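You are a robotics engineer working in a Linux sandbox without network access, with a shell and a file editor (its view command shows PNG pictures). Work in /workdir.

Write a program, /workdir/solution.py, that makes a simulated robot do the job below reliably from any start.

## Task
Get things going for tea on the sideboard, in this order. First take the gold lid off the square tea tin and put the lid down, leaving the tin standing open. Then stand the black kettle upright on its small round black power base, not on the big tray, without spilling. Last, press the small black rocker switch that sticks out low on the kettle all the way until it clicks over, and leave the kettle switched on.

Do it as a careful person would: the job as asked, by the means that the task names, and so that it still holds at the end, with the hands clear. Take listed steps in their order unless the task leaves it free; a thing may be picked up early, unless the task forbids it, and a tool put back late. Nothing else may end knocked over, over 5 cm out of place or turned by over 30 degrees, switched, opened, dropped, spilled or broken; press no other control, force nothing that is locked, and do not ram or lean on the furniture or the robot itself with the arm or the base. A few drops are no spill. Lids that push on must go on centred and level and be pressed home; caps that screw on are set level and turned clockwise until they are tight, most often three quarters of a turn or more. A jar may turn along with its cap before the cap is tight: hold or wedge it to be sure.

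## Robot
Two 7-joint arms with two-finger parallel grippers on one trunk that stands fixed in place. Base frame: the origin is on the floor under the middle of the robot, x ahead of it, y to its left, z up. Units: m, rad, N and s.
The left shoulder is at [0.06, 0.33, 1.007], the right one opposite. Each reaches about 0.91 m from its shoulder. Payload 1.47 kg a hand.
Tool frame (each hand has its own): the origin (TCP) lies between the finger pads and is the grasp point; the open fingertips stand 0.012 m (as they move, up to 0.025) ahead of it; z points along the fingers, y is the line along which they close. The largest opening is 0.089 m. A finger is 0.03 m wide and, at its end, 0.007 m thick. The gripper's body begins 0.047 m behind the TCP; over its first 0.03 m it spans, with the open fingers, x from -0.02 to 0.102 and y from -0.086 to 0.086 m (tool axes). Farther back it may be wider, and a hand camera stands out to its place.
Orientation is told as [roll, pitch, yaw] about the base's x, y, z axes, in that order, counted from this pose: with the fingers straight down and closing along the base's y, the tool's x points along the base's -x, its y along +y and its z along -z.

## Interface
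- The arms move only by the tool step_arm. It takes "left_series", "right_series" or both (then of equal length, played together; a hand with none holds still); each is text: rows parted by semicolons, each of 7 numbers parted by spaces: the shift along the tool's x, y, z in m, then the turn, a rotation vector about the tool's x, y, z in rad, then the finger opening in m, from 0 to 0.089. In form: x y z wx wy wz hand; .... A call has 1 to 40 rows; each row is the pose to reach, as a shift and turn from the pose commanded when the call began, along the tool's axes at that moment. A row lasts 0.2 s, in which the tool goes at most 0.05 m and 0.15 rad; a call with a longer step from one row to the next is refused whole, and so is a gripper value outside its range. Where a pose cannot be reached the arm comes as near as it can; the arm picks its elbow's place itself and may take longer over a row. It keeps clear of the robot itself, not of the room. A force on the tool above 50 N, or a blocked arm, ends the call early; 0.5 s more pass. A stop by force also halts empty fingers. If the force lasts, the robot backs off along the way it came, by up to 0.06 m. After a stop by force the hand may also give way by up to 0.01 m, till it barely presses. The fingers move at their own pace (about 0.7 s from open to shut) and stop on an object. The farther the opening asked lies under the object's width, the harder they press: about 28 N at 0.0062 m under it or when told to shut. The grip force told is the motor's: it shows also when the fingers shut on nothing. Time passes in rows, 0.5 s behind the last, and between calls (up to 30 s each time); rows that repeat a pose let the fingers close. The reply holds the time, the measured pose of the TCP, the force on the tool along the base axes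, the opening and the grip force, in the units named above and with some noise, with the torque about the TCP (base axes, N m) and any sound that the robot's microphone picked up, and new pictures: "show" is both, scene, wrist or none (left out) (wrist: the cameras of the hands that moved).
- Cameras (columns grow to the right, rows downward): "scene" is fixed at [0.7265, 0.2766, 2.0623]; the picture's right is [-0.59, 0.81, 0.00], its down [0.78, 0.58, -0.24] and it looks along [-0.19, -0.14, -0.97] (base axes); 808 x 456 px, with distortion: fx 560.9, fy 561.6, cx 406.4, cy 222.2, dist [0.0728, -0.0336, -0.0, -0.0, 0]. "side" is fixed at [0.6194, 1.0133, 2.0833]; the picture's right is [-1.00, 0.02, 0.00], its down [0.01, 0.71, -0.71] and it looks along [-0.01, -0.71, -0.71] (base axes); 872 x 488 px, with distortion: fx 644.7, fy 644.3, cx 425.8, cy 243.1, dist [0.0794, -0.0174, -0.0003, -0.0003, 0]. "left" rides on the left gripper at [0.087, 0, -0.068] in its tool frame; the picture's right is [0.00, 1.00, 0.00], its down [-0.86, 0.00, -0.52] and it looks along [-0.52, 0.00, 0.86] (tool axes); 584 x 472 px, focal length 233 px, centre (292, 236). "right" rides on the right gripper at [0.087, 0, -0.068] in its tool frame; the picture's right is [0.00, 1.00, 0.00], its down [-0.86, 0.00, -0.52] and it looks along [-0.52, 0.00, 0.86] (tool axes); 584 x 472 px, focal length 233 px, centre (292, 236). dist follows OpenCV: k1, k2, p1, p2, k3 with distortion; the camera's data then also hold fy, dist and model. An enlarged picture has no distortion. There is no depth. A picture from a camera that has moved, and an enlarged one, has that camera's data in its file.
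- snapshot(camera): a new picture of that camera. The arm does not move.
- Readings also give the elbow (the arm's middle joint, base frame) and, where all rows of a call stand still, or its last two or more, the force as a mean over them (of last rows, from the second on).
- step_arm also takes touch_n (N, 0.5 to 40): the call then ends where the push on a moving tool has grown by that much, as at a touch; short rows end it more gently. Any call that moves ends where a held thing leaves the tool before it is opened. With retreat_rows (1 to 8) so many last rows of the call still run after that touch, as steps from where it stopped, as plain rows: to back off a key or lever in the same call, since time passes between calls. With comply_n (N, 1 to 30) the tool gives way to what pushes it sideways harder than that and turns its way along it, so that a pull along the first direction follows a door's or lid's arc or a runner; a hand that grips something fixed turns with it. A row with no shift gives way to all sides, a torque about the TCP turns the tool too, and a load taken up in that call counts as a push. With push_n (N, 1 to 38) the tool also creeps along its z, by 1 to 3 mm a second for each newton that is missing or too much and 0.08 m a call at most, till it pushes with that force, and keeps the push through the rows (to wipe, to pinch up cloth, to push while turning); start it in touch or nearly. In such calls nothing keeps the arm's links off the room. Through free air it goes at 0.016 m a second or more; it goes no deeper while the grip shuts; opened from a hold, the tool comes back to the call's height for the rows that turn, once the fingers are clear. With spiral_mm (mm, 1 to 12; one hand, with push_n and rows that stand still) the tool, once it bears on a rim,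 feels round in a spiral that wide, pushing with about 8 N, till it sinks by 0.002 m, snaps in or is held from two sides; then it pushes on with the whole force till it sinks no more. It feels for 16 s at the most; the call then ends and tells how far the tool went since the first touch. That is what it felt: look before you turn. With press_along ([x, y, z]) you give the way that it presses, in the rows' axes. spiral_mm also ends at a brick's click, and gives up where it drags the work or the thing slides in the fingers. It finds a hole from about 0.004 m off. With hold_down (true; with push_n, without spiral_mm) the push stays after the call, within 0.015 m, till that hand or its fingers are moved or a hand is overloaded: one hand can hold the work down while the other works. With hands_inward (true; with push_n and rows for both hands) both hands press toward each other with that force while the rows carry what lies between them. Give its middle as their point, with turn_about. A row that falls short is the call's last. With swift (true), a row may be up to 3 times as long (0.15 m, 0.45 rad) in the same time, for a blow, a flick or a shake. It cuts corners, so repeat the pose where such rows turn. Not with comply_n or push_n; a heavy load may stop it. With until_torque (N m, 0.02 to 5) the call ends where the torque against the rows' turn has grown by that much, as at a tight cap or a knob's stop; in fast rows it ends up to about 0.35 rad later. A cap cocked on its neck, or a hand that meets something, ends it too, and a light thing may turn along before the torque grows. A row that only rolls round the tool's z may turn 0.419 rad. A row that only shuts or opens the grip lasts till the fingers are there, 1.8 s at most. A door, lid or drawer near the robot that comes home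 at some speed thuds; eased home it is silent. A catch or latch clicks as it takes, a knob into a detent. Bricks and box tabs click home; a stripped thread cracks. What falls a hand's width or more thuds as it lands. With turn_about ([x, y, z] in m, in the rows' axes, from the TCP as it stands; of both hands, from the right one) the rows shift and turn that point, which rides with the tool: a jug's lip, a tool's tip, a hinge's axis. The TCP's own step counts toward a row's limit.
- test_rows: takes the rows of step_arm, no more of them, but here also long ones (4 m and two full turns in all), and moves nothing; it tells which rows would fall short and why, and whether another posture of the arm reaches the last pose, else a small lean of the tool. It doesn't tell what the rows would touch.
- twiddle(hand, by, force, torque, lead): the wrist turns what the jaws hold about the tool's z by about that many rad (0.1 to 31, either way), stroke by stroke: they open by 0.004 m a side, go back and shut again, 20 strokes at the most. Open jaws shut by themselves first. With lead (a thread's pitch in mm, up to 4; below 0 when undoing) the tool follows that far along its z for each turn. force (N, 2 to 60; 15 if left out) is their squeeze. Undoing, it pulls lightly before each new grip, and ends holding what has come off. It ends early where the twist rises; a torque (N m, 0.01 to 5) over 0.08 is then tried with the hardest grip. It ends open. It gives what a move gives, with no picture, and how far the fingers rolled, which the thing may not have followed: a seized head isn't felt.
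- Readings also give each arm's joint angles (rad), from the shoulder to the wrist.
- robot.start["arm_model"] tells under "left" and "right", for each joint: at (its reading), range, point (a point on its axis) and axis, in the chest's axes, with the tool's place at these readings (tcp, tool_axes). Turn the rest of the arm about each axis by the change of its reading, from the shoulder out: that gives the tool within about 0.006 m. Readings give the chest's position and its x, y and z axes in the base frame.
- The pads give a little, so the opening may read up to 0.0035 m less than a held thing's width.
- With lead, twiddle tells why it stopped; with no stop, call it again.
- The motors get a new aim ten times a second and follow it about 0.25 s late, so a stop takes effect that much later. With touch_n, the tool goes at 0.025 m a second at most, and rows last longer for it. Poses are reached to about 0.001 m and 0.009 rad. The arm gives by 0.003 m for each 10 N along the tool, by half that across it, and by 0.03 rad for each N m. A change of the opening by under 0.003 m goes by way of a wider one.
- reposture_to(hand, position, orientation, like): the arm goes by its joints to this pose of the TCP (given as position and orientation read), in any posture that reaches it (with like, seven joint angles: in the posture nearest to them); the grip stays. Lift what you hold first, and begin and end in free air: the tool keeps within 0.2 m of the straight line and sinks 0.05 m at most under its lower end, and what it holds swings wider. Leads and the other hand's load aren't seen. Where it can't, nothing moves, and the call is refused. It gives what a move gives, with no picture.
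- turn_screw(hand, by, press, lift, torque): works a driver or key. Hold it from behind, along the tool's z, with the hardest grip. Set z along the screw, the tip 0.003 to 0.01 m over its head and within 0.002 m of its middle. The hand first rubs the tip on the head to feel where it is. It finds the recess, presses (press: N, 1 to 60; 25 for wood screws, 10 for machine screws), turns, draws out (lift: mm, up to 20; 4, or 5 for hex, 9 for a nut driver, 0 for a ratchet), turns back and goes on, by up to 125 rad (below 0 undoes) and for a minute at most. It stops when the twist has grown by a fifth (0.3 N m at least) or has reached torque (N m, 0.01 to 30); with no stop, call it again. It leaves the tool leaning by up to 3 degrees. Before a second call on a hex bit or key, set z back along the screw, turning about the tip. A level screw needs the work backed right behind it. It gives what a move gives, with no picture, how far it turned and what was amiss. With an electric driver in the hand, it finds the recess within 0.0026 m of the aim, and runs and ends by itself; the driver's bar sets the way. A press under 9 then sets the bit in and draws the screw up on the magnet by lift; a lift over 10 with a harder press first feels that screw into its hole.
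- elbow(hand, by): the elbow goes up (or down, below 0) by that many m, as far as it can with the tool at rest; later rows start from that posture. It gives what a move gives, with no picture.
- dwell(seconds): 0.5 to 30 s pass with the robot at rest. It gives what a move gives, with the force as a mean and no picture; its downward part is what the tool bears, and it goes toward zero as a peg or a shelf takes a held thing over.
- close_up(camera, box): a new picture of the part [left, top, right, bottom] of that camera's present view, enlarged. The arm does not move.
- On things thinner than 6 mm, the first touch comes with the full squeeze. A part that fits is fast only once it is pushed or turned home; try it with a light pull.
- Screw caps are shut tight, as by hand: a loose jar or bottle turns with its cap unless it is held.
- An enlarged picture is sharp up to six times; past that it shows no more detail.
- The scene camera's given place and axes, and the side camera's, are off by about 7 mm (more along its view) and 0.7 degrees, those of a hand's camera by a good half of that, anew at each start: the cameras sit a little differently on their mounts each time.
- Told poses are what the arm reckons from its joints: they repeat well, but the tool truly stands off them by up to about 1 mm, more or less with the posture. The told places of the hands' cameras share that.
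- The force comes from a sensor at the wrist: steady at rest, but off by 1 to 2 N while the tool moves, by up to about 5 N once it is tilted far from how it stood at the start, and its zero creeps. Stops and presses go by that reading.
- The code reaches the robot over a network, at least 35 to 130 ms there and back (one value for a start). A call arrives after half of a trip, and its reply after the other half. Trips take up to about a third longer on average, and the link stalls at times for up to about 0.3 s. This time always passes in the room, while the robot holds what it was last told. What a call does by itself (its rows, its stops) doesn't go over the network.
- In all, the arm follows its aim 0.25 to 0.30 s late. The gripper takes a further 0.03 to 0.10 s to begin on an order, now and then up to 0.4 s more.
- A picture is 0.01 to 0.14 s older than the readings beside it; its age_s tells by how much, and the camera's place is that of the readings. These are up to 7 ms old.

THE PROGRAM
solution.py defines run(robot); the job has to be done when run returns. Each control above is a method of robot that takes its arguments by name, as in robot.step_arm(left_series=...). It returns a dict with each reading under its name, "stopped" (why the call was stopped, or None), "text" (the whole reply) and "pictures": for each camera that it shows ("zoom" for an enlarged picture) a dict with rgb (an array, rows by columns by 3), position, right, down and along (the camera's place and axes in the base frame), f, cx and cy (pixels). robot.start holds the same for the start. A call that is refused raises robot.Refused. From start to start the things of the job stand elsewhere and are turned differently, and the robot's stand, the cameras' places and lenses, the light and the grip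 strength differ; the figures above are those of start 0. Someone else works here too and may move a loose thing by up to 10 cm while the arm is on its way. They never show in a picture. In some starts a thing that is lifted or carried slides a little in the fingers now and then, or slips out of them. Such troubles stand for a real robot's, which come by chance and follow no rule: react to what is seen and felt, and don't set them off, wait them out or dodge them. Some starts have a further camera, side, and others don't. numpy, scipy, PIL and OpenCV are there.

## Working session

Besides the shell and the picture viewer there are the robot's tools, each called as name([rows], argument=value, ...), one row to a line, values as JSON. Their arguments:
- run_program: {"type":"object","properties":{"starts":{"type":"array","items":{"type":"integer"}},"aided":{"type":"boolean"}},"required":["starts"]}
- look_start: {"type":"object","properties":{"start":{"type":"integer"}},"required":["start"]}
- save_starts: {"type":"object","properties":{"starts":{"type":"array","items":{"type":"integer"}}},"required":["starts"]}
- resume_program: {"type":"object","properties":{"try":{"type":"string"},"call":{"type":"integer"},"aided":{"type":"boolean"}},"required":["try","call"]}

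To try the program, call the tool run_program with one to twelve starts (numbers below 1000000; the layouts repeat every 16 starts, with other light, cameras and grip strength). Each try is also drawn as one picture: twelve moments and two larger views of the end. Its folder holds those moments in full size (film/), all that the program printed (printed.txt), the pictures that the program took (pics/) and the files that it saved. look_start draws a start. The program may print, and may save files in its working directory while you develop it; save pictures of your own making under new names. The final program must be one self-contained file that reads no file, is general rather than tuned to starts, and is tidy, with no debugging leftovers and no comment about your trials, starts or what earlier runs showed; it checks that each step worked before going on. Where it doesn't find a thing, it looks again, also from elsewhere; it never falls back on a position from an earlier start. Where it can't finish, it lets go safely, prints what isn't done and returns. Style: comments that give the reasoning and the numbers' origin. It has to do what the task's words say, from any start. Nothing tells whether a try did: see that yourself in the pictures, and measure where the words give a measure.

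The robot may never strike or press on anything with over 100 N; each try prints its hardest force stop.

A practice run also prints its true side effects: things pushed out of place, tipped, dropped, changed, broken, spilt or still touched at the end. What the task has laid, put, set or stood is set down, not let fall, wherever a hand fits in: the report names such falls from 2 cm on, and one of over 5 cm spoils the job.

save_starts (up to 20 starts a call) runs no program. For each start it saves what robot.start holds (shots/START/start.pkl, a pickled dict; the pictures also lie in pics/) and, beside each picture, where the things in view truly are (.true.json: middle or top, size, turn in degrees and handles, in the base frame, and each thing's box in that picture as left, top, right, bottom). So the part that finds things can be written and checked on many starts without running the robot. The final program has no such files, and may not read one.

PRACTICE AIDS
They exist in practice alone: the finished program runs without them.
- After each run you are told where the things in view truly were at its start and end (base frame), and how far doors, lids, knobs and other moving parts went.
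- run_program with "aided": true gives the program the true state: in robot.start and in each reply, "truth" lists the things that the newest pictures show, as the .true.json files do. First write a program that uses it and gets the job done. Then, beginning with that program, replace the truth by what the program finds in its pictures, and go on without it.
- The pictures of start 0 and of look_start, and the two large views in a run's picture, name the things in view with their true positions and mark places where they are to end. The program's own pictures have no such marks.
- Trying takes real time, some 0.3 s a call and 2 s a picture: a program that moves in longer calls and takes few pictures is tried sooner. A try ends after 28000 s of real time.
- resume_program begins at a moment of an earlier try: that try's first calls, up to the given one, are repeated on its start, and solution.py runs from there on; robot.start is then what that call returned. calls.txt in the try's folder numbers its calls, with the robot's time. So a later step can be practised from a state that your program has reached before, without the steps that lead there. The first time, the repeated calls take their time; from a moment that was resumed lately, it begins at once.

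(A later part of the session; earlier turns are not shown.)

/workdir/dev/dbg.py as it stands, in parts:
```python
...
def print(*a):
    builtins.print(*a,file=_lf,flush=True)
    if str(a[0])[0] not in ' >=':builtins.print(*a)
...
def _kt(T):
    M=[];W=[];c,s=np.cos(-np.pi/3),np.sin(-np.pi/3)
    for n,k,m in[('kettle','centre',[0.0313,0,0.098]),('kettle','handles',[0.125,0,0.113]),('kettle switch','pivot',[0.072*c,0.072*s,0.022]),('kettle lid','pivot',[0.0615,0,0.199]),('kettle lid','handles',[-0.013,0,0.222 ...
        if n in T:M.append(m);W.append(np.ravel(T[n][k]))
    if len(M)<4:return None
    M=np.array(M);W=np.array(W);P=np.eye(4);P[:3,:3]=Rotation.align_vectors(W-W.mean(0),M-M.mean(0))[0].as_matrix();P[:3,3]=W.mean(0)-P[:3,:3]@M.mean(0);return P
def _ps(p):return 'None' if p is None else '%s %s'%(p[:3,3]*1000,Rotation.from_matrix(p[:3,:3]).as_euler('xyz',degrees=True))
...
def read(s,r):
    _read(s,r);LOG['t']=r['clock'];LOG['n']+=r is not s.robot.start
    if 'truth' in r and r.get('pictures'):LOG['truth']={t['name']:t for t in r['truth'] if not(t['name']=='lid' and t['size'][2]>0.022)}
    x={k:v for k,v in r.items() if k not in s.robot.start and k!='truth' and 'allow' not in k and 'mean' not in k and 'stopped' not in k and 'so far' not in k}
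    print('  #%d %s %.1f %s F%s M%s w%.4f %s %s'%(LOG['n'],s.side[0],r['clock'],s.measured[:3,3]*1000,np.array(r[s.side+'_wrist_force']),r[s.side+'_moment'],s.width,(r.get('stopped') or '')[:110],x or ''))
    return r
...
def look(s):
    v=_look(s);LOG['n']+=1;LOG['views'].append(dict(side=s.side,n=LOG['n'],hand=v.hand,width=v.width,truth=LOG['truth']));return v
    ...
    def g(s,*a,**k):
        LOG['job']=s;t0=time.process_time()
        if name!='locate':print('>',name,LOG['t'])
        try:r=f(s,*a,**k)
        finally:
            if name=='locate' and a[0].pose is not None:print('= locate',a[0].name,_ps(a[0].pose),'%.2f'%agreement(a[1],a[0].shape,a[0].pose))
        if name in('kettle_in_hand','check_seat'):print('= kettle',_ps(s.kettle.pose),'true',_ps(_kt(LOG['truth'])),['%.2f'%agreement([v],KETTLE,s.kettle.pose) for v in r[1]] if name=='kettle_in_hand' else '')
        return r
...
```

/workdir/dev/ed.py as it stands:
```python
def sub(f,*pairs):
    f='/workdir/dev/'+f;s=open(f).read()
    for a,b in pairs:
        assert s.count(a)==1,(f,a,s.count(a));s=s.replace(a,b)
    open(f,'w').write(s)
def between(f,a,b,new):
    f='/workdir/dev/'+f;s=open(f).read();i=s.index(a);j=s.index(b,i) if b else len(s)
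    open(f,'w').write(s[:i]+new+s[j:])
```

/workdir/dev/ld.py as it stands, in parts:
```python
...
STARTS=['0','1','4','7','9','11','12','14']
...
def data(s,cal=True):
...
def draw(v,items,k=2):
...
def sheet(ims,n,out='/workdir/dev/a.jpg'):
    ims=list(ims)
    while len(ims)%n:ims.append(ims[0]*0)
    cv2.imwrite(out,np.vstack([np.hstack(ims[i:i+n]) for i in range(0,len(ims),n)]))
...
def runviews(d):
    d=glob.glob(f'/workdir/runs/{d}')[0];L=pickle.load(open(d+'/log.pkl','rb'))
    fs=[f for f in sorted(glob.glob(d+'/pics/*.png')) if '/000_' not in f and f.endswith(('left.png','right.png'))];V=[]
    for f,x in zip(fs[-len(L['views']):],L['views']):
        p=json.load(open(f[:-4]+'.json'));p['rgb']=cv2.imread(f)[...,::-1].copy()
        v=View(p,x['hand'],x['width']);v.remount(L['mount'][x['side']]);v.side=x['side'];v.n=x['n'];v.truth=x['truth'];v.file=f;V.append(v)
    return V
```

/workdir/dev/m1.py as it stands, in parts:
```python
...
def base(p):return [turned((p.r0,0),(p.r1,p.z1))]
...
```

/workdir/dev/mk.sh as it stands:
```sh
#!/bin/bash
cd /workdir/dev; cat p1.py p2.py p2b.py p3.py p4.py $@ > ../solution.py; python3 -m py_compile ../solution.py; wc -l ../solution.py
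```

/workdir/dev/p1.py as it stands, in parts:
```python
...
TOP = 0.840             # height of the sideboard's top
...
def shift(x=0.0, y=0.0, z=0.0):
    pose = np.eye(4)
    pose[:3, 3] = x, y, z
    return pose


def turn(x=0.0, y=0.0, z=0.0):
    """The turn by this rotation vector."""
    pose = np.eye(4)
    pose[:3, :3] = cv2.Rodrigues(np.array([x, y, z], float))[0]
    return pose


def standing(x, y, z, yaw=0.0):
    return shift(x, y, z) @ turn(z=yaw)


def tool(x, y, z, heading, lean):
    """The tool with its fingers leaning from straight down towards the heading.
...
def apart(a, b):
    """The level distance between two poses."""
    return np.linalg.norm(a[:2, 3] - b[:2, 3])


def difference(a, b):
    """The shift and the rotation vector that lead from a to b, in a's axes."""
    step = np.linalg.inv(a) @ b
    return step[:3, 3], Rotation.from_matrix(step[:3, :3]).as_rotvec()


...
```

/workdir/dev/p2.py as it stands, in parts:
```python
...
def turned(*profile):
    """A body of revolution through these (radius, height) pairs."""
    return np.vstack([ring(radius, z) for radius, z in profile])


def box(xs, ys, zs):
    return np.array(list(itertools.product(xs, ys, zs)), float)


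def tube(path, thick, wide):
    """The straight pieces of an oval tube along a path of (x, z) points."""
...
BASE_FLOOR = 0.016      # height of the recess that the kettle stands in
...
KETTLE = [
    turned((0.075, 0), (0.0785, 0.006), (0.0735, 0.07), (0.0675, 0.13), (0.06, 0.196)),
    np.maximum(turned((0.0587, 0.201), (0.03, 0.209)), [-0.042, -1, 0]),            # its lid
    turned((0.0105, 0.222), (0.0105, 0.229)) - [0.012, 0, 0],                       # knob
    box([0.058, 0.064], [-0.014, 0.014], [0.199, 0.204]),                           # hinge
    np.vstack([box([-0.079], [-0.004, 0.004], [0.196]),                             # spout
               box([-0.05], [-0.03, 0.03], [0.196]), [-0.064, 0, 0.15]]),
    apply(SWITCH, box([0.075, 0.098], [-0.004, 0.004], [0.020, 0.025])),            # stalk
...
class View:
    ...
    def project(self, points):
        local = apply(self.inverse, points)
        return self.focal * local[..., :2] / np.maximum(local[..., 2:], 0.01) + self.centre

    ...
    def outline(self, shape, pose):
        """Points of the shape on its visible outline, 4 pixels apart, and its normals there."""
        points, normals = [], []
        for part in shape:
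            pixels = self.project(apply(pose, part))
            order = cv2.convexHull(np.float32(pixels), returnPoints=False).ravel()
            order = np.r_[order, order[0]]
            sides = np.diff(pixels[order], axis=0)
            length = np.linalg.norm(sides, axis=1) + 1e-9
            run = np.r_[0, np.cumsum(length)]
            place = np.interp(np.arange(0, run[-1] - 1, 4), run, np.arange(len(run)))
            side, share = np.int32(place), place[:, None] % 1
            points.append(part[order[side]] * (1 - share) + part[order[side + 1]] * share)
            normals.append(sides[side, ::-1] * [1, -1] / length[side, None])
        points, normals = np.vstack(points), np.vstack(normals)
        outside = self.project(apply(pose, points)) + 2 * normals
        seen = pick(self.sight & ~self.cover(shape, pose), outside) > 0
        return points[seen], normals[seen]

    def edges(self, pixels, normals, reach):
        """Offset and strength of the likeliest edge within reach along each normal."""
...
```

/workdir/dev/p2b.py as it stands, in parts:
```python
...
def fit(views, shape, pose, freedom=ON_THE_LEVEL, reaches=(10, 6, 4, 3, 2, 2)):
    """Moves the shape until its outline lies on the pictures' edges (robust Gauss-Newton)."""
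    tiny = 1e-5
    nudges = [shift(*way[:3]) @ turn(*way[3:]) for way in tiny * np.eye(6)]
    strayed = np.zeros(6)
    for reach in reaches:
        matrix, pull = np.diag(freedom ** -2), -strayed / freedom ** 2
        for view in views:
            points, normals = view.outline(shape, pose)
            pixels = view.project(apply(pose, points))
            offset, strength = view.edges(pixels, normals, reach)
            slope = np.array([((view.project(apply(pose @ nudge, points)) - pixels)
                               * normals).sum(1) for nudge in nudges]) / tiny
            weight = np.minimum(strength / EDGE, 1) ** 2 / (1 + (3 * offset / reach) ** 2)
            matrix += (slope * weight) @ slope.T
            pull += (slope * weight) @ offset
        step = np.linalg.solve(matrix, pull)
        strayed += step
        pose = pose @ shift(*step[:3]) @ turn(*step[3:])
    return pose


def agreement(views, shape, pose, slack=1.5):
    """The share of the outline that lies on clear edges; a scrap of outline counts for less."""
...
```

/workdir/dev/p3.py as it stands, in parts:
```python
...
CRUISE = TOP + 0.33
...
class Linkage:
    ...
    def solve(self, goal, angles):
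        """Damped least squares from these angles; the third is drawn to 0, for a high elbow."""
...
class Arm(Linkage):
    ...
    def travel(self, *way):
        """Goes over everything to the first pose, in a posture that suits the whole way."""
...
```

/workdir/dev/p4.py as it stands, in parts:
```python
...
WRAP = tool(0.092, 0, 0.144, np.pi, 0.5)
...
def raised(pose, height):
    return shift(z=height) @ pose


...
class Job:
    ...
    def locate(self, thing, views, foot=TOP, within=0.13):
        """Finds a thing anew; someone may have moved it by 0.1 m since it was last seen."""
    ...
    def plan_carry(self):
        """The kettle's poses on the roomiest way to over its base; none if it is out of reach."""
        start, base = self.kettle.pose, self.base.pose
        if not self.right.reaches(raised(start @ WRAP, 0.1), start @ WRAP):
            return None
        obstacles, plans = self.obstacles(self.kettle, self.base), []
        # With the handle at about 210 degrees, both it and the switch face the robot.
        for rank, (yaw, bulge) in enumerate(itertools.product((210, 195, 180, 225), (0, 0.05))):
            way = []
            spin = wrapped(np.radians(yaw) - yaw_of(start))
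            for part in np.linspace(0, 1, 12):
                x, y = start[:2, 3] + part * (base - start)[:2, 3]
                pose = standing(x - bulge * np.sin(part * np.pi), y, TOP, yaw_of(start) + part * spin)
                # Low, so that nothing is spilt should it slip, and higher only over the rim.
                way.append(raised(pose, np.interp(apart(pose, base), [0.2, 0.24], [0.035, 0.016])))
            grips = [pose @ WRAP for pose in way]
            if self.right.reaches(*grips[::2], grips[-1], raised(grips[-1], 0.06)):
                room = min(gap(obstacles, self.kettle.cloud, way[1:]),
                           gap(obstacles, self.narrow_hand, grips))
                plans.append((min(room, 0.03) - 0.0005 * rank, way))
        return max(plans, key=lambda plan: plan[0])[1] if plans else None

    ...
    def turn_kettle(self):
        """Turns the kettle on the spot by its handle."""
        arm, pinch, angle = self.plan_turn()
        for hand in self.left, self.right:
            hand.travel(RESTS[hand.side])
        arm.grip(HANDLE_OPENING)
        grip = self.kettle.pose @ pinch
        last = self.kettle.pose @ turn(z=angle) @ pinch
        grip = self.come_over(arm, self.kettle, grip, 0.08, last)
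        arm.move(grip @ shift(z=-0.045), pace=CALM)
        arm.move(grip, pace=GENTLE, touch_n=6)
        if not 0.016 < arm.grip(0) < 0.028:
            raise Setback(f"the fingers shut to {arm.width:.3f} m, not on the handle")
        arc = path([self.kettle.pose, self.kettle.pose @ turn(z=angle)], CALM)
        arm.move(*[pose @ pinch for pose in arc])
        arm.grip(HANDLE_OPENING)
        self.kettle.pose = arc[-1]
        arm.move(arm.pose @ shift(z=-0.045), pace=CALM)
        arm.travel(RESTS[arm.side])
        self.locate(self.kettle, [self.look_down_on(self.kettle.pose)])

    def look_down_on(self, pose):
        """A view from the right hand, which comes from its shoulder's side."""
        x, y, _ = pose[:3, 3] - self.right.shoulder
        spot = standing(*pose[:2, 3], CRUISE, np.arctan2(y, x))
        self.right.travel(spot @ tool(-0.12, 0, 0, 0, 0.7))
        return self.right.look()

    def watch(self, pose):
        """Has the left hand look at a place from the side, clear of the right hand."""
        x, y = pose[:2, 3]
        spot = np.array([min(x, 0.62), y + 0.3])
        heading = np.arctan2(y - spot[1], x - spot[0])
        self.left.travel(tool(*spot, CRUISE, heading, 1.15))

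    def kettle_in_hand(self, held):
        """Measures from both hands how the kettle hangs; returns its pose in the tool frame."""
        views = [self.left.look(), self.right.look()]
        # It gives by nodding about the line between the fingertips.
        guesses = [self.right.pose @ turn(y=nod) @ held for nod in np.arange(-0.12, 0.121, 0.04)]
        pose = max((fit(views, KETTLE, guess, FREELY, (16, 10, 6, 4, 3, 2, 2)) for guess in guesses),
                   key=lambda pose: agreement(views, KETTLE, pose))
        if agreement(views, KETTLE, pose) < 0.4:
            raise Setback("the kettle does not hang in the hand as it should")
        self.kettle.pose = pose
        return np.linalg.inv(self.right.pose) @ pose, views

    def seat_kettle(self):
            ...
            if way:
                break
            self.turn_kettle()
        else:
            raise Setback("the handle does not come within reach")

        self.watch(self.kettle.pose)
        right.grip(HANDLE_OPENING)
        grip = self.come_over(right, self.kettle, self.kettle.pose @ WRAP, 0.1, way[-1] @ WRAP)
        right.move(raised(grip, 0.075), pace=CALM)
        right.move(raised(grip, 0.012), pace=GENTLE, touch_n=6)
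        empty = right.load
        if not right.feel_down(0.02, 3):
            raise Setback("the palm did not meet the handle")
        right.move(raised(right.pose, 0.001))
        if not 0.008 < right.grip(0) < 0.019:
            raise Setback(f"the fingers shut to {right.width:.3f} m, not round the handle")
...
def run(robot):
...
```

```bash
cd /workdir/runs; sed -n '/> seat_kettle/,$p' 015_start6/log.txt | cut -c1-140; echo; sed -n '/> seat_kettle/,$p' 015_start13/log.txt | grep -v '^  #' | cut -c1-160
```

```text
> seat_kettle 113.3
  #61 l 118.2 [ 620.1  289.4 1170.7] F[ 0.4 -2.5  1.3] M[0.14, 0.01, 0.09] w0.0888  
  #62 r 119.8 [ 491.8 -103.1 1169.9] F[-0.2 -0.6  1. ] M[-0.1, 0.1, 0.06] w0.0500  
  #63 r 123.1 [ 626.3 -114.6 1170.2] F[ 0.  -0.4  0.4] M[0.02, 0.02, 0.03] w0.0500  
  #64 r 124.5 [ 674.3  -97.1 1083.8] F[ 0.1 -0.2  0.3] M[0.01, 0.01, 0.03] w0.0500  
  #65 r 125.5 [ 674.1  -97.3 1084.1] F[ 0.  -0.1  0.5] M[-0.02, 0.01, 0.02] w0.0500  
= locate kettle [707.5 -11.1 840. ] [  -0.    -0.  -111.2] 0.80
  #67 r 127.2 [ 674.5  -97.  1059. ] F[ 0.3 -0.2  0.4] M[-0.01, 0.05, 0.03] w0.0500  
  #68 r 131.1 [674.2 -96.8 995.6] F[ 0.4 -0.1  0.1] M[0.0, 0.06, 0.04] w0.0500  
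  #69 r 134.5 [674.2 -96.9 985.2] F[-0.5 -0.4  0.8] M[0.01, 0.0, 0.02] w0.0500 stopped in row 14 (right hand): the force on the tool changed
  #70 r 135.3 [674.1 -97.  986. ] F[-0.1 -0.1  0.3] M[0.0, -0.01, 0.0] w0.0500  
  #71 r 137.0 [674.4 -96.  986. ] F[1.5 1.8 0. ] M[0.07, -0.06, 0.15] w0.0132  
  #72 r 139.3 [ 672.9  -98.  1007.3] F[ -0.2   0.5 -12.9] M[-0.88, 0.3, 0.01] w0.0132  
> kettle_in_hand 139.3
  #73 l 140.4 [ 620.1  288.8 1170.3] F[ 0.8 -2.6  0.8] M[0.09, 0.02, 0.04] w0.0888  
  #75 r 141.6 [ 673.   -98.1 1006.8] F[ -0.1  -0.1 -13.3] M[-1.01, 0.38, 0.0] w0.0132  
= kettle [704.2  -3.2 866.2] [  -2.     3.5 -111.7] true [707.4  -7.8 864.2] [  -0.3    2.7 -111.1] ['0.60', '0.62']
  #77 r 148.0 [ 714.  -336.4 1021.3] F[  0.8  -0.1 -13.1] M[-0.5, 0.96, 0.05] w0.0136  
  #78 l 149.9 [ 620.2   10.  1170. ] F[ 0.4 -2.5  1.4] M[0.16, 0.06, 0.15] w0.0888  
> kettle_in_hand 149.9
  #79 l 150.9 [ 620.7   10.1 1169.8] F[ 0.3 -2.7  1.3] M[0.15, 0.05, 0.18] w0.0888  
  #81 r 152.2 [ 714.3 -336.2 1020.9] F[  0.2  -0.3 -13. ] M[-0.44, 0.89, 0.04] w0.0136  
= kettle [ 781.5 -301.3  865.4] [   1.4   -5.6 -149.5] true [ 781.3 -301.   865.6] [   1.5   -5.4 -149.6] ['0.73', '0.75']
= locate base [ 791.9 -291.8  840. ] [0.  0.  6.9] 0.82
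  #83 r 155.5 [ 712.8 -336.6 1018.5] F[ -0.1  -0.4 -13.2] M[-0.5, 1.0, 0.05] w0.0132  
> kettle_in_hand 155.5
  #84 l 156.6 [ 620.7   10.  1169.8] F[ 0.6 -2.7  1.1] M[0.13, 0.06, 0.14] w0.0888  
  #86 r 157.9 [ 712.5 -337.5 1019.4] F[  0.1  -0.6 -13.1] M[-0.5, 0.97, 0.06] w0.0132  
= kettle [ 791.7 -293.4  871.6] [   0.1    0.  -150.3] true [ 791.2 -293.7  872.1] [   0.3   -0.  -150.4] ['0.69', '0.75']
= locate base [ 791.9 -291.6  840. ] [ 0.   0.  14.5] 0.82
  #88 r 160.3 [ 714.9 -335.9 1024.2] F[  0.1  -0.4 -12.9] M[-0.51, 0.94, 0.02] w0.0132  
  #89 r 167.0 [ 714.1 -335.6 1002.9] F[-0.2  0.1 -7.2] M[-0.4, 0.94, 0.03] w0.0132 stopped in row 30 (right hand): the force on the tool cha
  #90 r 170.0 [ 712.6 -336.2 1001.4] F[0.9 0.1 3.6] M[-0.06, 0.17, 0.04] w0.0504  
  #91 r 172.2 [ 714.9 -335.7 1088.3] F[0.3 0.  0.7] M[-0.03, 0.09, 0.02] w0.0504  
> check_seat 172.2
  #92 l 173.3 [ 620.3   10.1 1170.1] F[ 0.5 -2.7  1.1] M[0.13, 0.04, 0.15] w0.0888  
  #94 r 174.6 [ 714.7 -335.7 1088.4] F[ 0.  -0.5  0.8] M[0.02, 0.06, 0.04] w0.0504  
= locate kettle [ 792.3 -290.5  856. ] [   0.    -0.  -150.3] 0.77
= locate base [ 793.  -290.4  840. ] [ 0.  -0.  19.3] 0.86
= kettle [ 789.7 -291.2  856. ] [  -0.2   -1.1 -150.2] true [ 792.3 -290.2  856.1] [  -0.     0.1 -150.2] 
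Done: stand the kettle on its base
> switch_on 174.6
  #96 l 178.4 [ 450.6  449.3 1199.2] F[-0.5  0.2  0.3] M[-0.03, -0.06, -0.02] w0.0888  
  #97 r 180.4 [ 710.4 -336.  1165.7] F[-0.2 -0.2  0.6] M[-0.01, 0.03, 0.01] w0.0504  
  #98 r 182.1 [ 710.5 -335.  1165.5] F[0.2 0.1 0.5] M[-0.04, 0.06, 0.0] w0.0000  
  #99 r 185.2 [ 544.4 -218.9 1170.4] F[ 0.1 -0.2  0.8] M[0.06, 0.09, 0.01] w0.0000  
  #100 r 186.8 [ 634.7 -198.8  996.8] F[ 0.  -0.1  1.2] M[0.07, 0.11, 0.03] w0.0000  
  #101 r 188.9 [ 683.1 -228.5  939.6] F[-0.1  0.3  1.1] M[0.01, 0.1, -0.02] w0.0000  
  #102 r 190.7 [ 683.  -228.4  917.1] F[ 0.1 -0.1  0.8] M[0.04, 0.08, 0.01] w0.0000  
  #103 r 196.7 [ 682.9 -228.2  897.5] F[0.1 0.2 1.6] M[0.03, 0.09, -0.01] w0.0000 stopped in row 27 (right hand): the force on the tool chan
  #104 r 199.5 [ 633.4 -199.1  995.9] F[0.2 0.  0.6] M[0.03, 0.1, -0.01] w0.0000  
  #105 r 200.6 [ 633.8 -199.3  995.8] F[ 0.4 -0.1  0.5] M[0.03, 0.09, -0.01] w0.0000  
  #107 r 203.9 [ 527.2 -182.4 1168.6] F[0.  0.  0.3] M[0.01, 0.04, 0.0] w0.0000  
  #108 r 206.3 [ 450.5 -349.9 1200. ] F[0.1 0.1 0.3] M[-0.02, 0.05, 0.0] w0.0000  
Done: switch the kettle on
END 206.3 108 cpu 18.313861854

> seat_kettle 99.8
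= locate kettle [642.5  25.2 840. ] [   0.   -0. -170.] 0.27
Trying to stand the kettle on its base: the kettle is not in sight
> let_go 110.9
> survey 119.9
= locate kettle [642.6  25.  840. ] [   0.    -0.  -170.4] 0.75
= locate base [ 796.7 -333.9  840. ] [-0.  -0.   0.3] 0.93
= locate tin [649.6 307.6 840. ] [ 0.  -0.  16.9] 0.74
= locate lid [718.9 212.4 840. ] [  0.   0. -38.] 0.84
> seat_kettle 151.3
= locate kettle [644.4  22.  840. ] [  -0.    -0.  -170.6] 0.59
> kettle_in_hand 181.5
= kettle [646.7  21.7 868.4] [  -0.7    1.6 -171.7] true [646.4  21.1 864.5] [   0.     2.2 -170.6] ['0.65', '0.77']
> kettle_in_hand 198.1
= kettle [ 796.4 -333.9  878.1] [   0.2   -0.2 -148.5] true [ 796.  -333.1  873.8] [   0.4    0.6 -149.1] ['0.49', '0.80']
= locate base [ 796.9 -334.   840. ] [-0.  -0.   0.6] 0.79
> check_seat 211.7
= locate kettle [ 796.9 -334.2  856. ] [  -0.    -0.  -150.5] 0.58
= locate base [ 797.2 -334.6  840. ] [-0.  -0.   0.1] 0.86
Trying to stand the kettle on its base: the kettle leans by 0.03 rad, 0.007 m off the base's middle
> let_go 213.9
Not done: stand the kettle on its base; switch the kettle on
END 223.9 126 cpu 23.009567555
```

View /workdir/runs/015_start6/film.png

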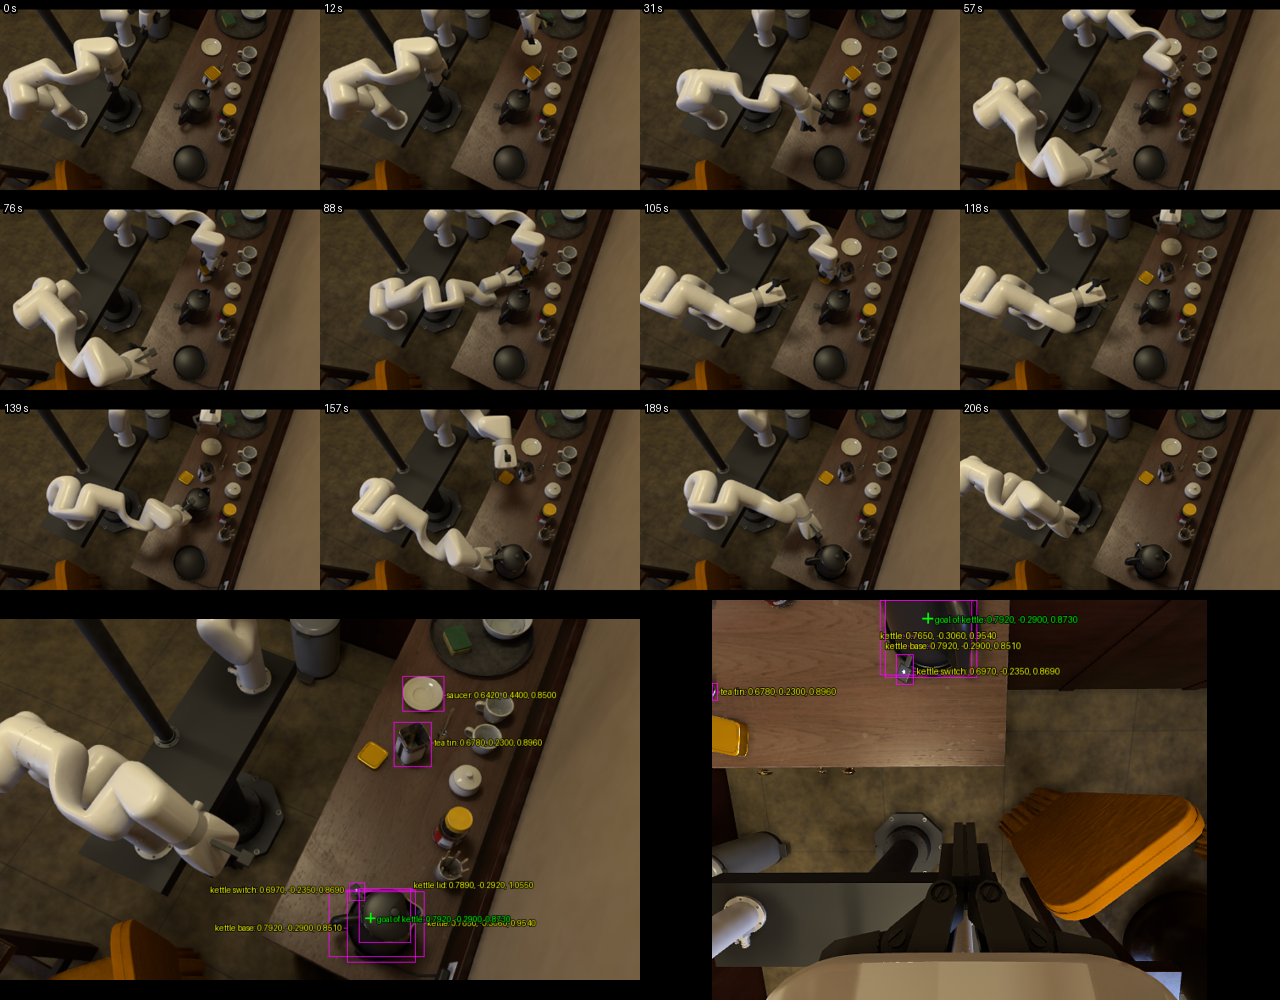

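```bash
cd /workdir/dev; cat >> ld.py <<'E'
exec(open('/workdir/dev/dbg.py').read().split('def _kt')[1].join(['def _kt','']).split('_read=')[0])
E
cat > t.py <<'E'
exec(open('/workdir/dev/ld.py').read())
V=runviews('015_start13');print([(i,v.n,v.side[0]) for i,v in enumerate(V)])
ims=[]
for i in (10,19,-2,-1):
    v=V[i];P=_kt(v.truth);print(i,agreement([v],KETTLE,P),_ps(P));ims.append(draw(v,[(KETTLE,P)])[50:850,200:1000])
sheet(ims,2)
E
timeout 300 python3 t.py
```

```text
[(0, 5, 'l'), (1, 8, 'l'), (2, 11, 'l'), (3, 14, 'l'), (4, 19, 'r'), (5, 22, 'r'), (6, 25, 'r'), (7, 28, 'r'), (8, 32, 'l'), (9, 53, 'l'), (10, 59, 'r'), (11, 68, 'l'), (12, 71, 'l'), (13, 74, 'l'), (14, 77, 'l'), (15, 81, 'r'), (16, 84, 'r'), (17, 87, 'r'), (18, 90, 'r'), (19, 96, 'r'), (20, 104, 'l'), (21, 106, 'r'), (22, 111, 'l'), (23, 113, 'r'), (24, 119, 'l'), (25, 121, 'r')]
10 0.43206084 [642.82  23.36 839.95] [  -0.11   -0.04 -170.66]
19 0.39895296 [642.82  23.36 839.95] [  -0.11   -0.04 -170.66]
-2 0.7871114 [ 795.33 -333.18  856.06] [  -0.02    0.08 -150.22]
-1 0.33463177 [ 795.33 -333.18  856.06] [  -0.02    0.08 -150.22]
```

View /workdir/dev/a.jpg

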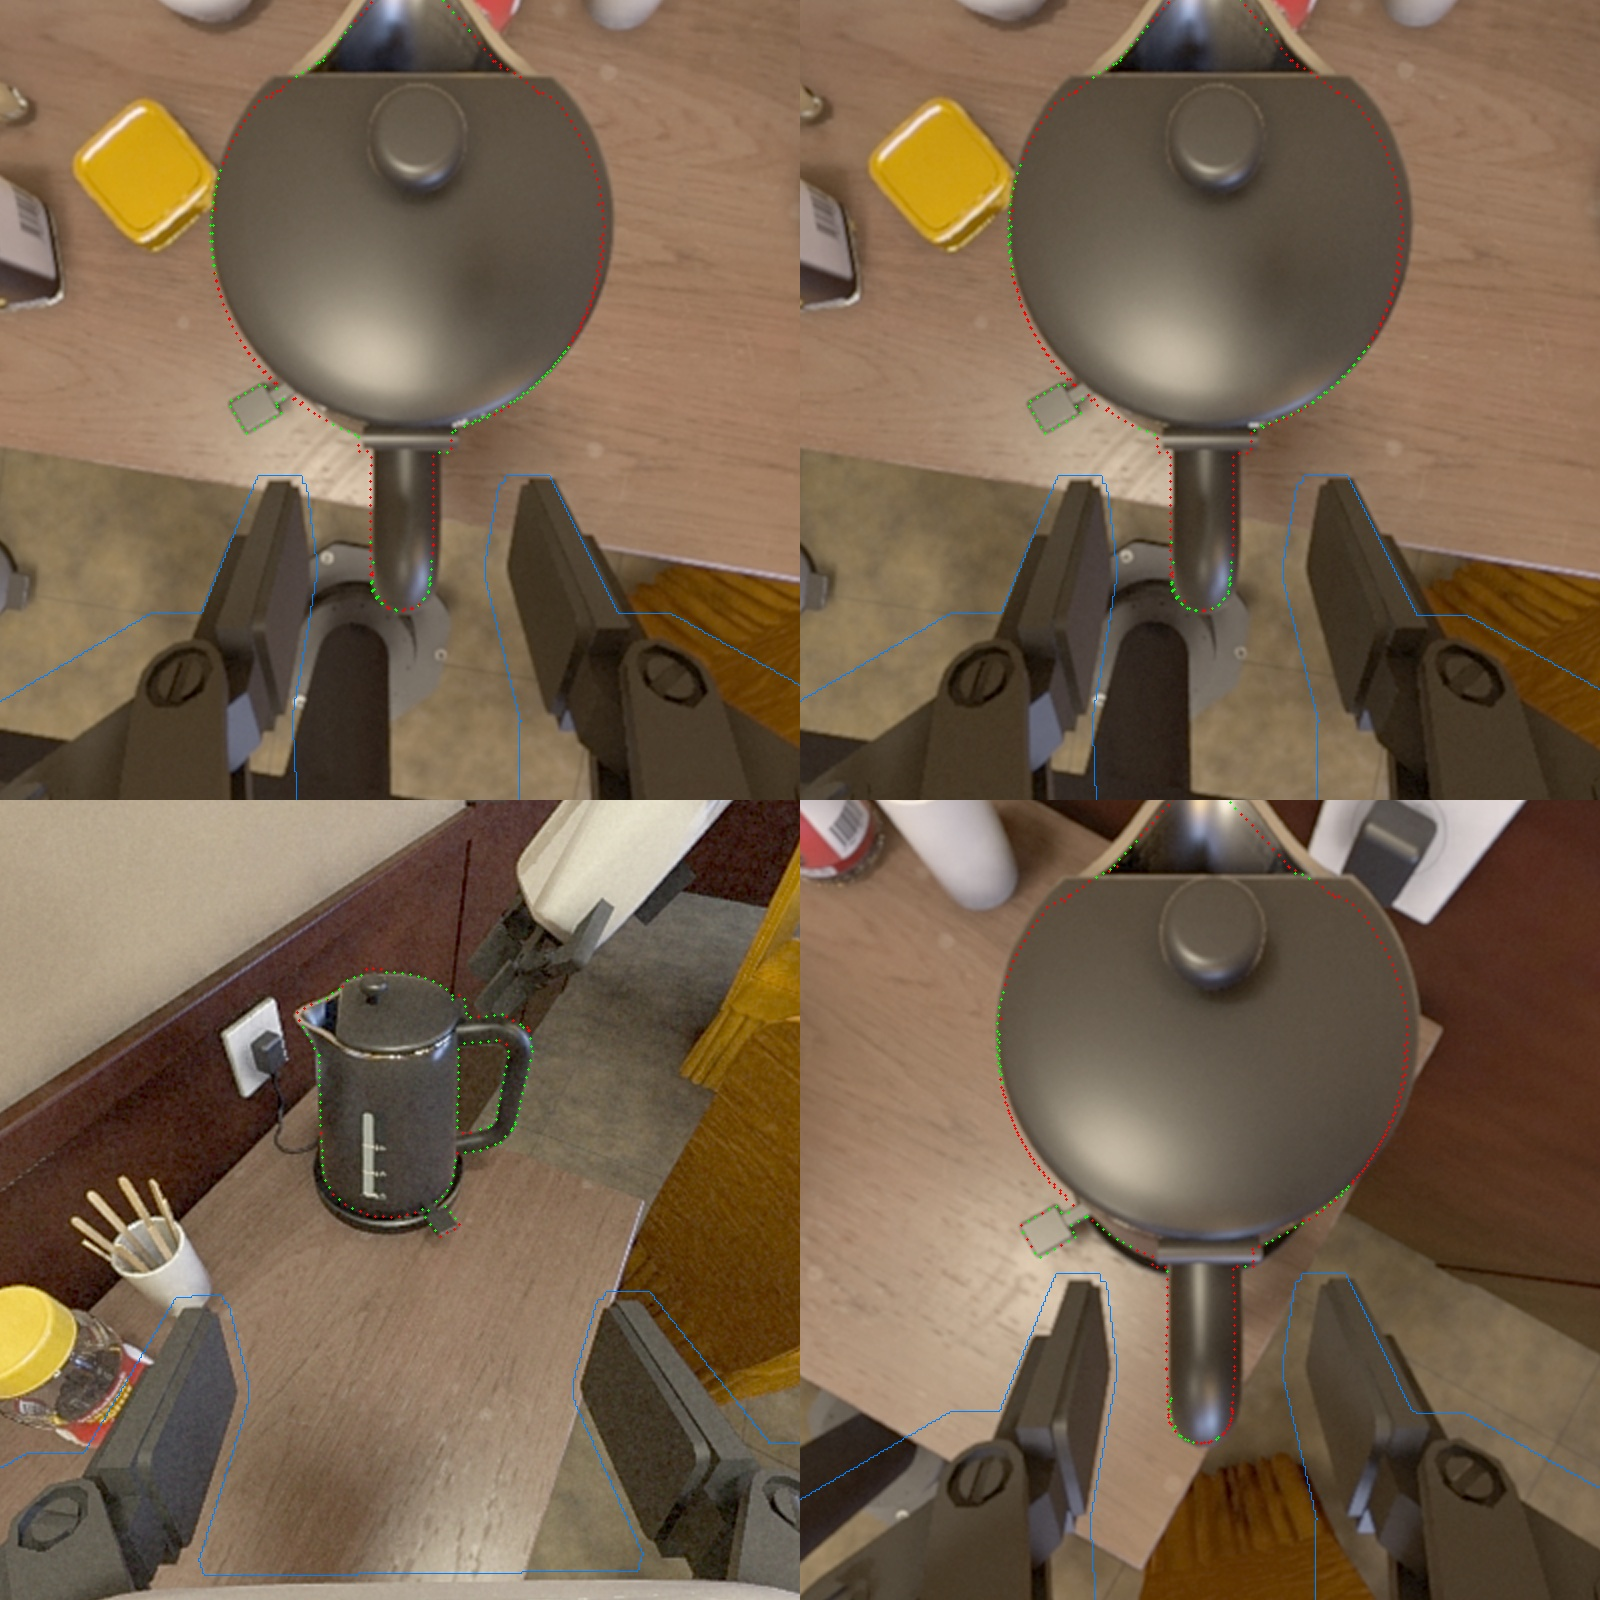

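```bash
cd /workdir/dev; cat > t.py <<'E'
exec(open('/workdir/dev/ed.py').read())
sub('p2.py',('''        """Points of the shape on its visible outline, 4 pixels apart, and its normals there."""
''','''        """Points of the shape on its visible outline, and its normals there in the picture.

        A normal's length is the unit of tolerance: a pixel, or from close by the 1.2 mm to
        which the shapes are true.  The points lie four such units apart.
        """
'''),
('''            pixels = self.project(apply(pose, part))
            order''','''            pixels = self.project(apply(pose, part))
            depth = apply(self.inverse @ pose, part)[:, 2].min()
            unit = max(1, self.focal * 0.0012 / max(depth, 0.08))
            order'''),
("np.arange(0, run[-1] - 1, 4)","np.arange(0, run[-1] - 1, 4 * unit)"),
("sides[side, ::-1] * [1, -1] / length[side, None]","sides[side, ::-1] * [unit, -unit] / length[side, None]"))
sub('p2b.py',("* normals).sum(1) for nudge in nudges]) / tiny","* normals).sum(1) for nudge in nudges]) / tiny / (normals ** 2).sum(1)"))
E
python3 t.py; cat > m2.py <<'E'
exec(open('/workdir/dev/ld.py').read())
_apply=apply
def apply(pose,P):return _apply(pose,np.asarray(P)[...,:3])
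def kettle(p):
    lid=turned((p.rl,p.zl1),(0.03,p.zl2));lid[:,0]=np.maximum(lid[:,0],p.cut)
    sw=turn(z=-np.pi/3)
    return [turned((p.r0,0),(p.r1,0.006),(p.r3,0.07),(p.r4,0.13),(p.r5,p.zr)),lid,
      np.vstack([box([p.sx],[-p.sy,p.sy],[p.sz]),box([-0.05],[-p.sy2,p.sy2],[0.196]),[[-0.064,0,p.sz2]]]),
      turned((p.rk,p.zk0),(p.rk,p.zk1))+[p.xk,0,0],box([p.hx0,p.hx1],[-p.hy,p.hy],[p.hz0,p.hz1]),
      *tube([(0.06,p.z0),(p.x1,p.z1),(p.x2,p.z2),(p.x3,p.z3),(p.x4,p.z4),(p.x5,p.z5),(p.x6,p.z6),(0.074,p.z7)],p.th,p.wd),
      _apply(sw,box([0.075,p.p0],[-p.st,p.st],[0.02,0.025])),_apply(sw,box([p.p0,p.p1],[-p.pw,p.pw],[p.pz0,p.pz1]))]
P0=dict(r0=.075,r1=.0785,r3=.0735,r4=.0675,r5=.06,zr=.196,rl=.0587,zl1=.201,zl2=.209,cut=-.042,sx=-.079,sy=.005,sz=.196,sy2=.032,sz2=.15,rk=.0105,zk0=.222,zk1=.229,xk=-.012,hx0=.058,hx1=.064,hy=.014,hz0=.199,hz1=.204,
 z0=.179,x1=.099,z1=.182,x2=.116,z2=.173,x3=.122,z3=.157,x4=.126,z4=.069,x5=.118,z5=.052,x6=.101,z6=.043,z7=.037,th=.021,wd=.022,p0=.098,p1=.125,st=.004,pw=.012,pz0=.02,pz1=.025)
from types import SimpleNamespace as NS
fn=kettle;keys=list(P0);x=np.array([P0[k] for k in keys]);x0=x.copy();n=len(x)
groups=[]
for s in STARTS[::2]:
    V,T=data(s);groups.append([[v for v in V if 'kettle' in v.T and apart(v.T['kettle'],T['kettle'])<0.002],T['kettle'].copy(),T['kettle']])
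for d in sys.argv[1:]:
    G=None
    for v in runviews(d):
        P=_kt(v.truth)
        if P is None:continue
        if G is None or abs(G[2]-P)[:3,3].max()>0.002:G=[[],P,P];groups.append(G)
        G[0].append(v)
nud=[shift(*w[:3])@turn(*w[3:]) for w in 1e-5*np.eye(6)]
for reach in(4,3,2,2):
    S=fn(NS(**dict(zip(keys,x))));dS=[fn(NS(**dict(zip(keys,x+1e-5*e)))) for e in np.eye(n)]
    S2=[np.hstack([S[i]]+[(d[i]-S[i])/1e-5 for d in dS]) for i in range(len(S))]
    H=np.zeros((n+6*len(groups),)*2);g=np.zeros(len(H));O=[]
    for gi,(V,pose,true) in enumerate(groups):
        for v in V:
            P,N=v.outline(S2,pose)
            if not len(P):continue
            u=v.project(apply(pose,P));o,s=v.edges(u,N,reach);w=(s>0.1)/(1+(o/(0.33*reach))**2);O+=list(o[s>0.1]);N=N/(N**2).sum(1)[:,None]
            J=np.zeros((len(P),len(H)))
            for k in range(n):J[:,k]=((v.project(apply(pose,P[:,:3]+1e-5*P[:,3+3*k:6+3*k]))-u)*N).sum(1)/1e-5
            for k,d in enumerate(nud):J[:,n+6*gi+k]=((v.project(apply(pose@d,P))-u)*N).sum(1)/1e-5
            H+=J.T@(J*w[:,None]);g+=J.T@(w*o)
        sl=slice(n+6*gi,n+6*gi+6);W=np.array([.001,.001,.0001,.0005,.0005,.01])**-2;H[sl,sl]+=np.diag(W);g[sl]-=W*np.hstack(difference(true,pose))
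    H[:n,:n]+=np.eye(n)/0.0007**2;g[:n]-=(x-x0)/0.0007**2
    d=np.linalg.solve(H,g);x+=d[:n]
    for gi,G in enumerate(groups):e=d[n+6*gi:];G[1]=G[1]@shift(*e[:3])@turn(*e[3:6])
    print(reach,np.median(np.abs(O)),np.mean(np.abs(O)<1.2))
print({k:round(float(v),4) for k,v in zip(keys,x)})
for G in groups:a,b=difference(G[2],G[1]);print(len(G[0]),a*1000,np.degrees(b).round(1))
E
timeout 500 python3 m2.py 015_start13 015_start6
```

```text
4 0.7455648183822632 0.7304399423582266
3 0.5972308814525604 0.7960625946491671
2 0.5385256558656693 0.8293584145112529
2 0.5381283462047577 0.8283730158730159
{'r0': 0.0755, 'r1': 0.0786, 'r3': 0.073, 'r4': 0.0675, 'r5': 0.0587, 'zr': 0.1999, 'rl': 0.0583, 'zl1': 0.2014, 'zl2': 0.209, 'cut': -0.0423, 'sx': -0.0793, 'sy': 0.0051, 'sz': 0.1971, 'sy2': 0.0325, 'sz2': 0.1507, 'rk': 0.0102, 'zk0': 0.222, 'zk1': 0.228, 'xk': -0.0117, 'hx0': 0.058, 'hx1': 0.0638, 'hy': 0.0137, 'hz0': 0.1989, 'hz1': 0.2027, 'z0': 0.1783, 'x1': 0.0991, 'z1': 0.1819, 'x2': 0.1159, 'z2': 0.1724, 'x3': 0.1218, 'z3': 0.1578, 'x4': 0.1261, 'z4': 0.0685, 'x5': 0.1184, 'z5': 0.052, 'x6': 0.1013, 'z6': 0.0432, 'z7': 0.0365, 'th': 0.021, 'wd': 0.0218, 'p0': 0.0978, 'p1': 0.126, 'st': 0.0041, 'pw': 0.012, 'pz0': 0.022, 'pz1': 0.0241}
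10 [0.91 0.25 0.01] [ 0.  -0.  -0.2]
11 [ 0.72  0.4  -0.19] [-0.   0.  -0.1]
10 [-0.29  1.04 -0.05] [0.  0.  0.3]
10 [-0.05 -0.06  0.39] [-0.  -0.  -0.2]
20 [-0.   -1.07 -0.04] [-0.  -0.   0.1]
2 [-0.49  0.12  0.  ] [-0. -0. -0.]
2 [-0.5   0.51  0.03] [-0.  -0.   0.1]
2 [-0.18  0.82  0.  ] [-0. -0. -0.]
12 [-0.53  0.01 -0.17] [0.  0.  0.1]
2 [ 0.3  1.1 -0. ] [-0.   0.   0.1]
2 [-0.04  0.51 -0.02] [-0. -0.  0.]
2 [-0.02  0.56 -0.  ] [-0.  -0.  -0.1]
3 [0.23 0.24 0.06] [-0.   0.  -0.1]
```

```bash
cd /workdir/dev; grep -c "unit" p2.py; cat > t.py <<'E'
exec(open('/workdir/dev/ed.py').read())
sub('p2.py',("turned((0.075, 0), (0.0785, 0.006), (0.0735, 0.07), (0.0675, 0.13), (0.06, 0.196))","turned((0.0755, 0), (0.0785, 0.006), (0.073, 0.07), (0.0675, 0.13), (0.059, 0.2))"),
("turned((0.0587, 0.201), (0.03, 0.209))","turned((0.0583, 0.201), (0.03, 0.209))"),
("box([-0.079], [-0.004, 0.004], [0.196])","box([-0.079], [-0.005, 0.005], [0.197])"),
("box([-0.05], [-0.03, 0.03], [0.196])","box([-0.05], [-0.033, 0.033], [0.197])"))
between('p4.py',"    def look_down_on(","    def watch(",'''    def look_at(self, pose):
        """A slanting view from the right hand, which comes from its shoulder's side."""
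        x, y, _ = pose[:3, 3] - self.right.shoulder
        spot = standing(*pose[:2, 3], CRUISE, np.arctan2(y, x))
        self.right.travel(spot @ tool(-0.22, 0, 0, 0, 1.0))
        return self.right.look()

''')
sub('p4.py',("self.look_down_on(","self.look_at("),
("self.kettle.pose @ WRAP, 0.1, way[-1] @ WRAP)","self.kettle.pose @ WRAP, 0.13, way[-1] @ WRAP)"),
("raised(start @ WRAP, 0.1)","raised(start @ WRAP, 0.13)"),
('''        views = [self.left.look(), self.right.look()]
        self.locate(self.kettle, views, TOP + BASE_FLOOR)''','''        views = [self.look_at(self.base.pose), self.left.look()]
        self.locate(self.kettle, views, TOP + BASE_FLOOR)'''))
E
python3 t.py; ./mk.sh dbg.py
```

```text
5
1162 ../solution.py
```

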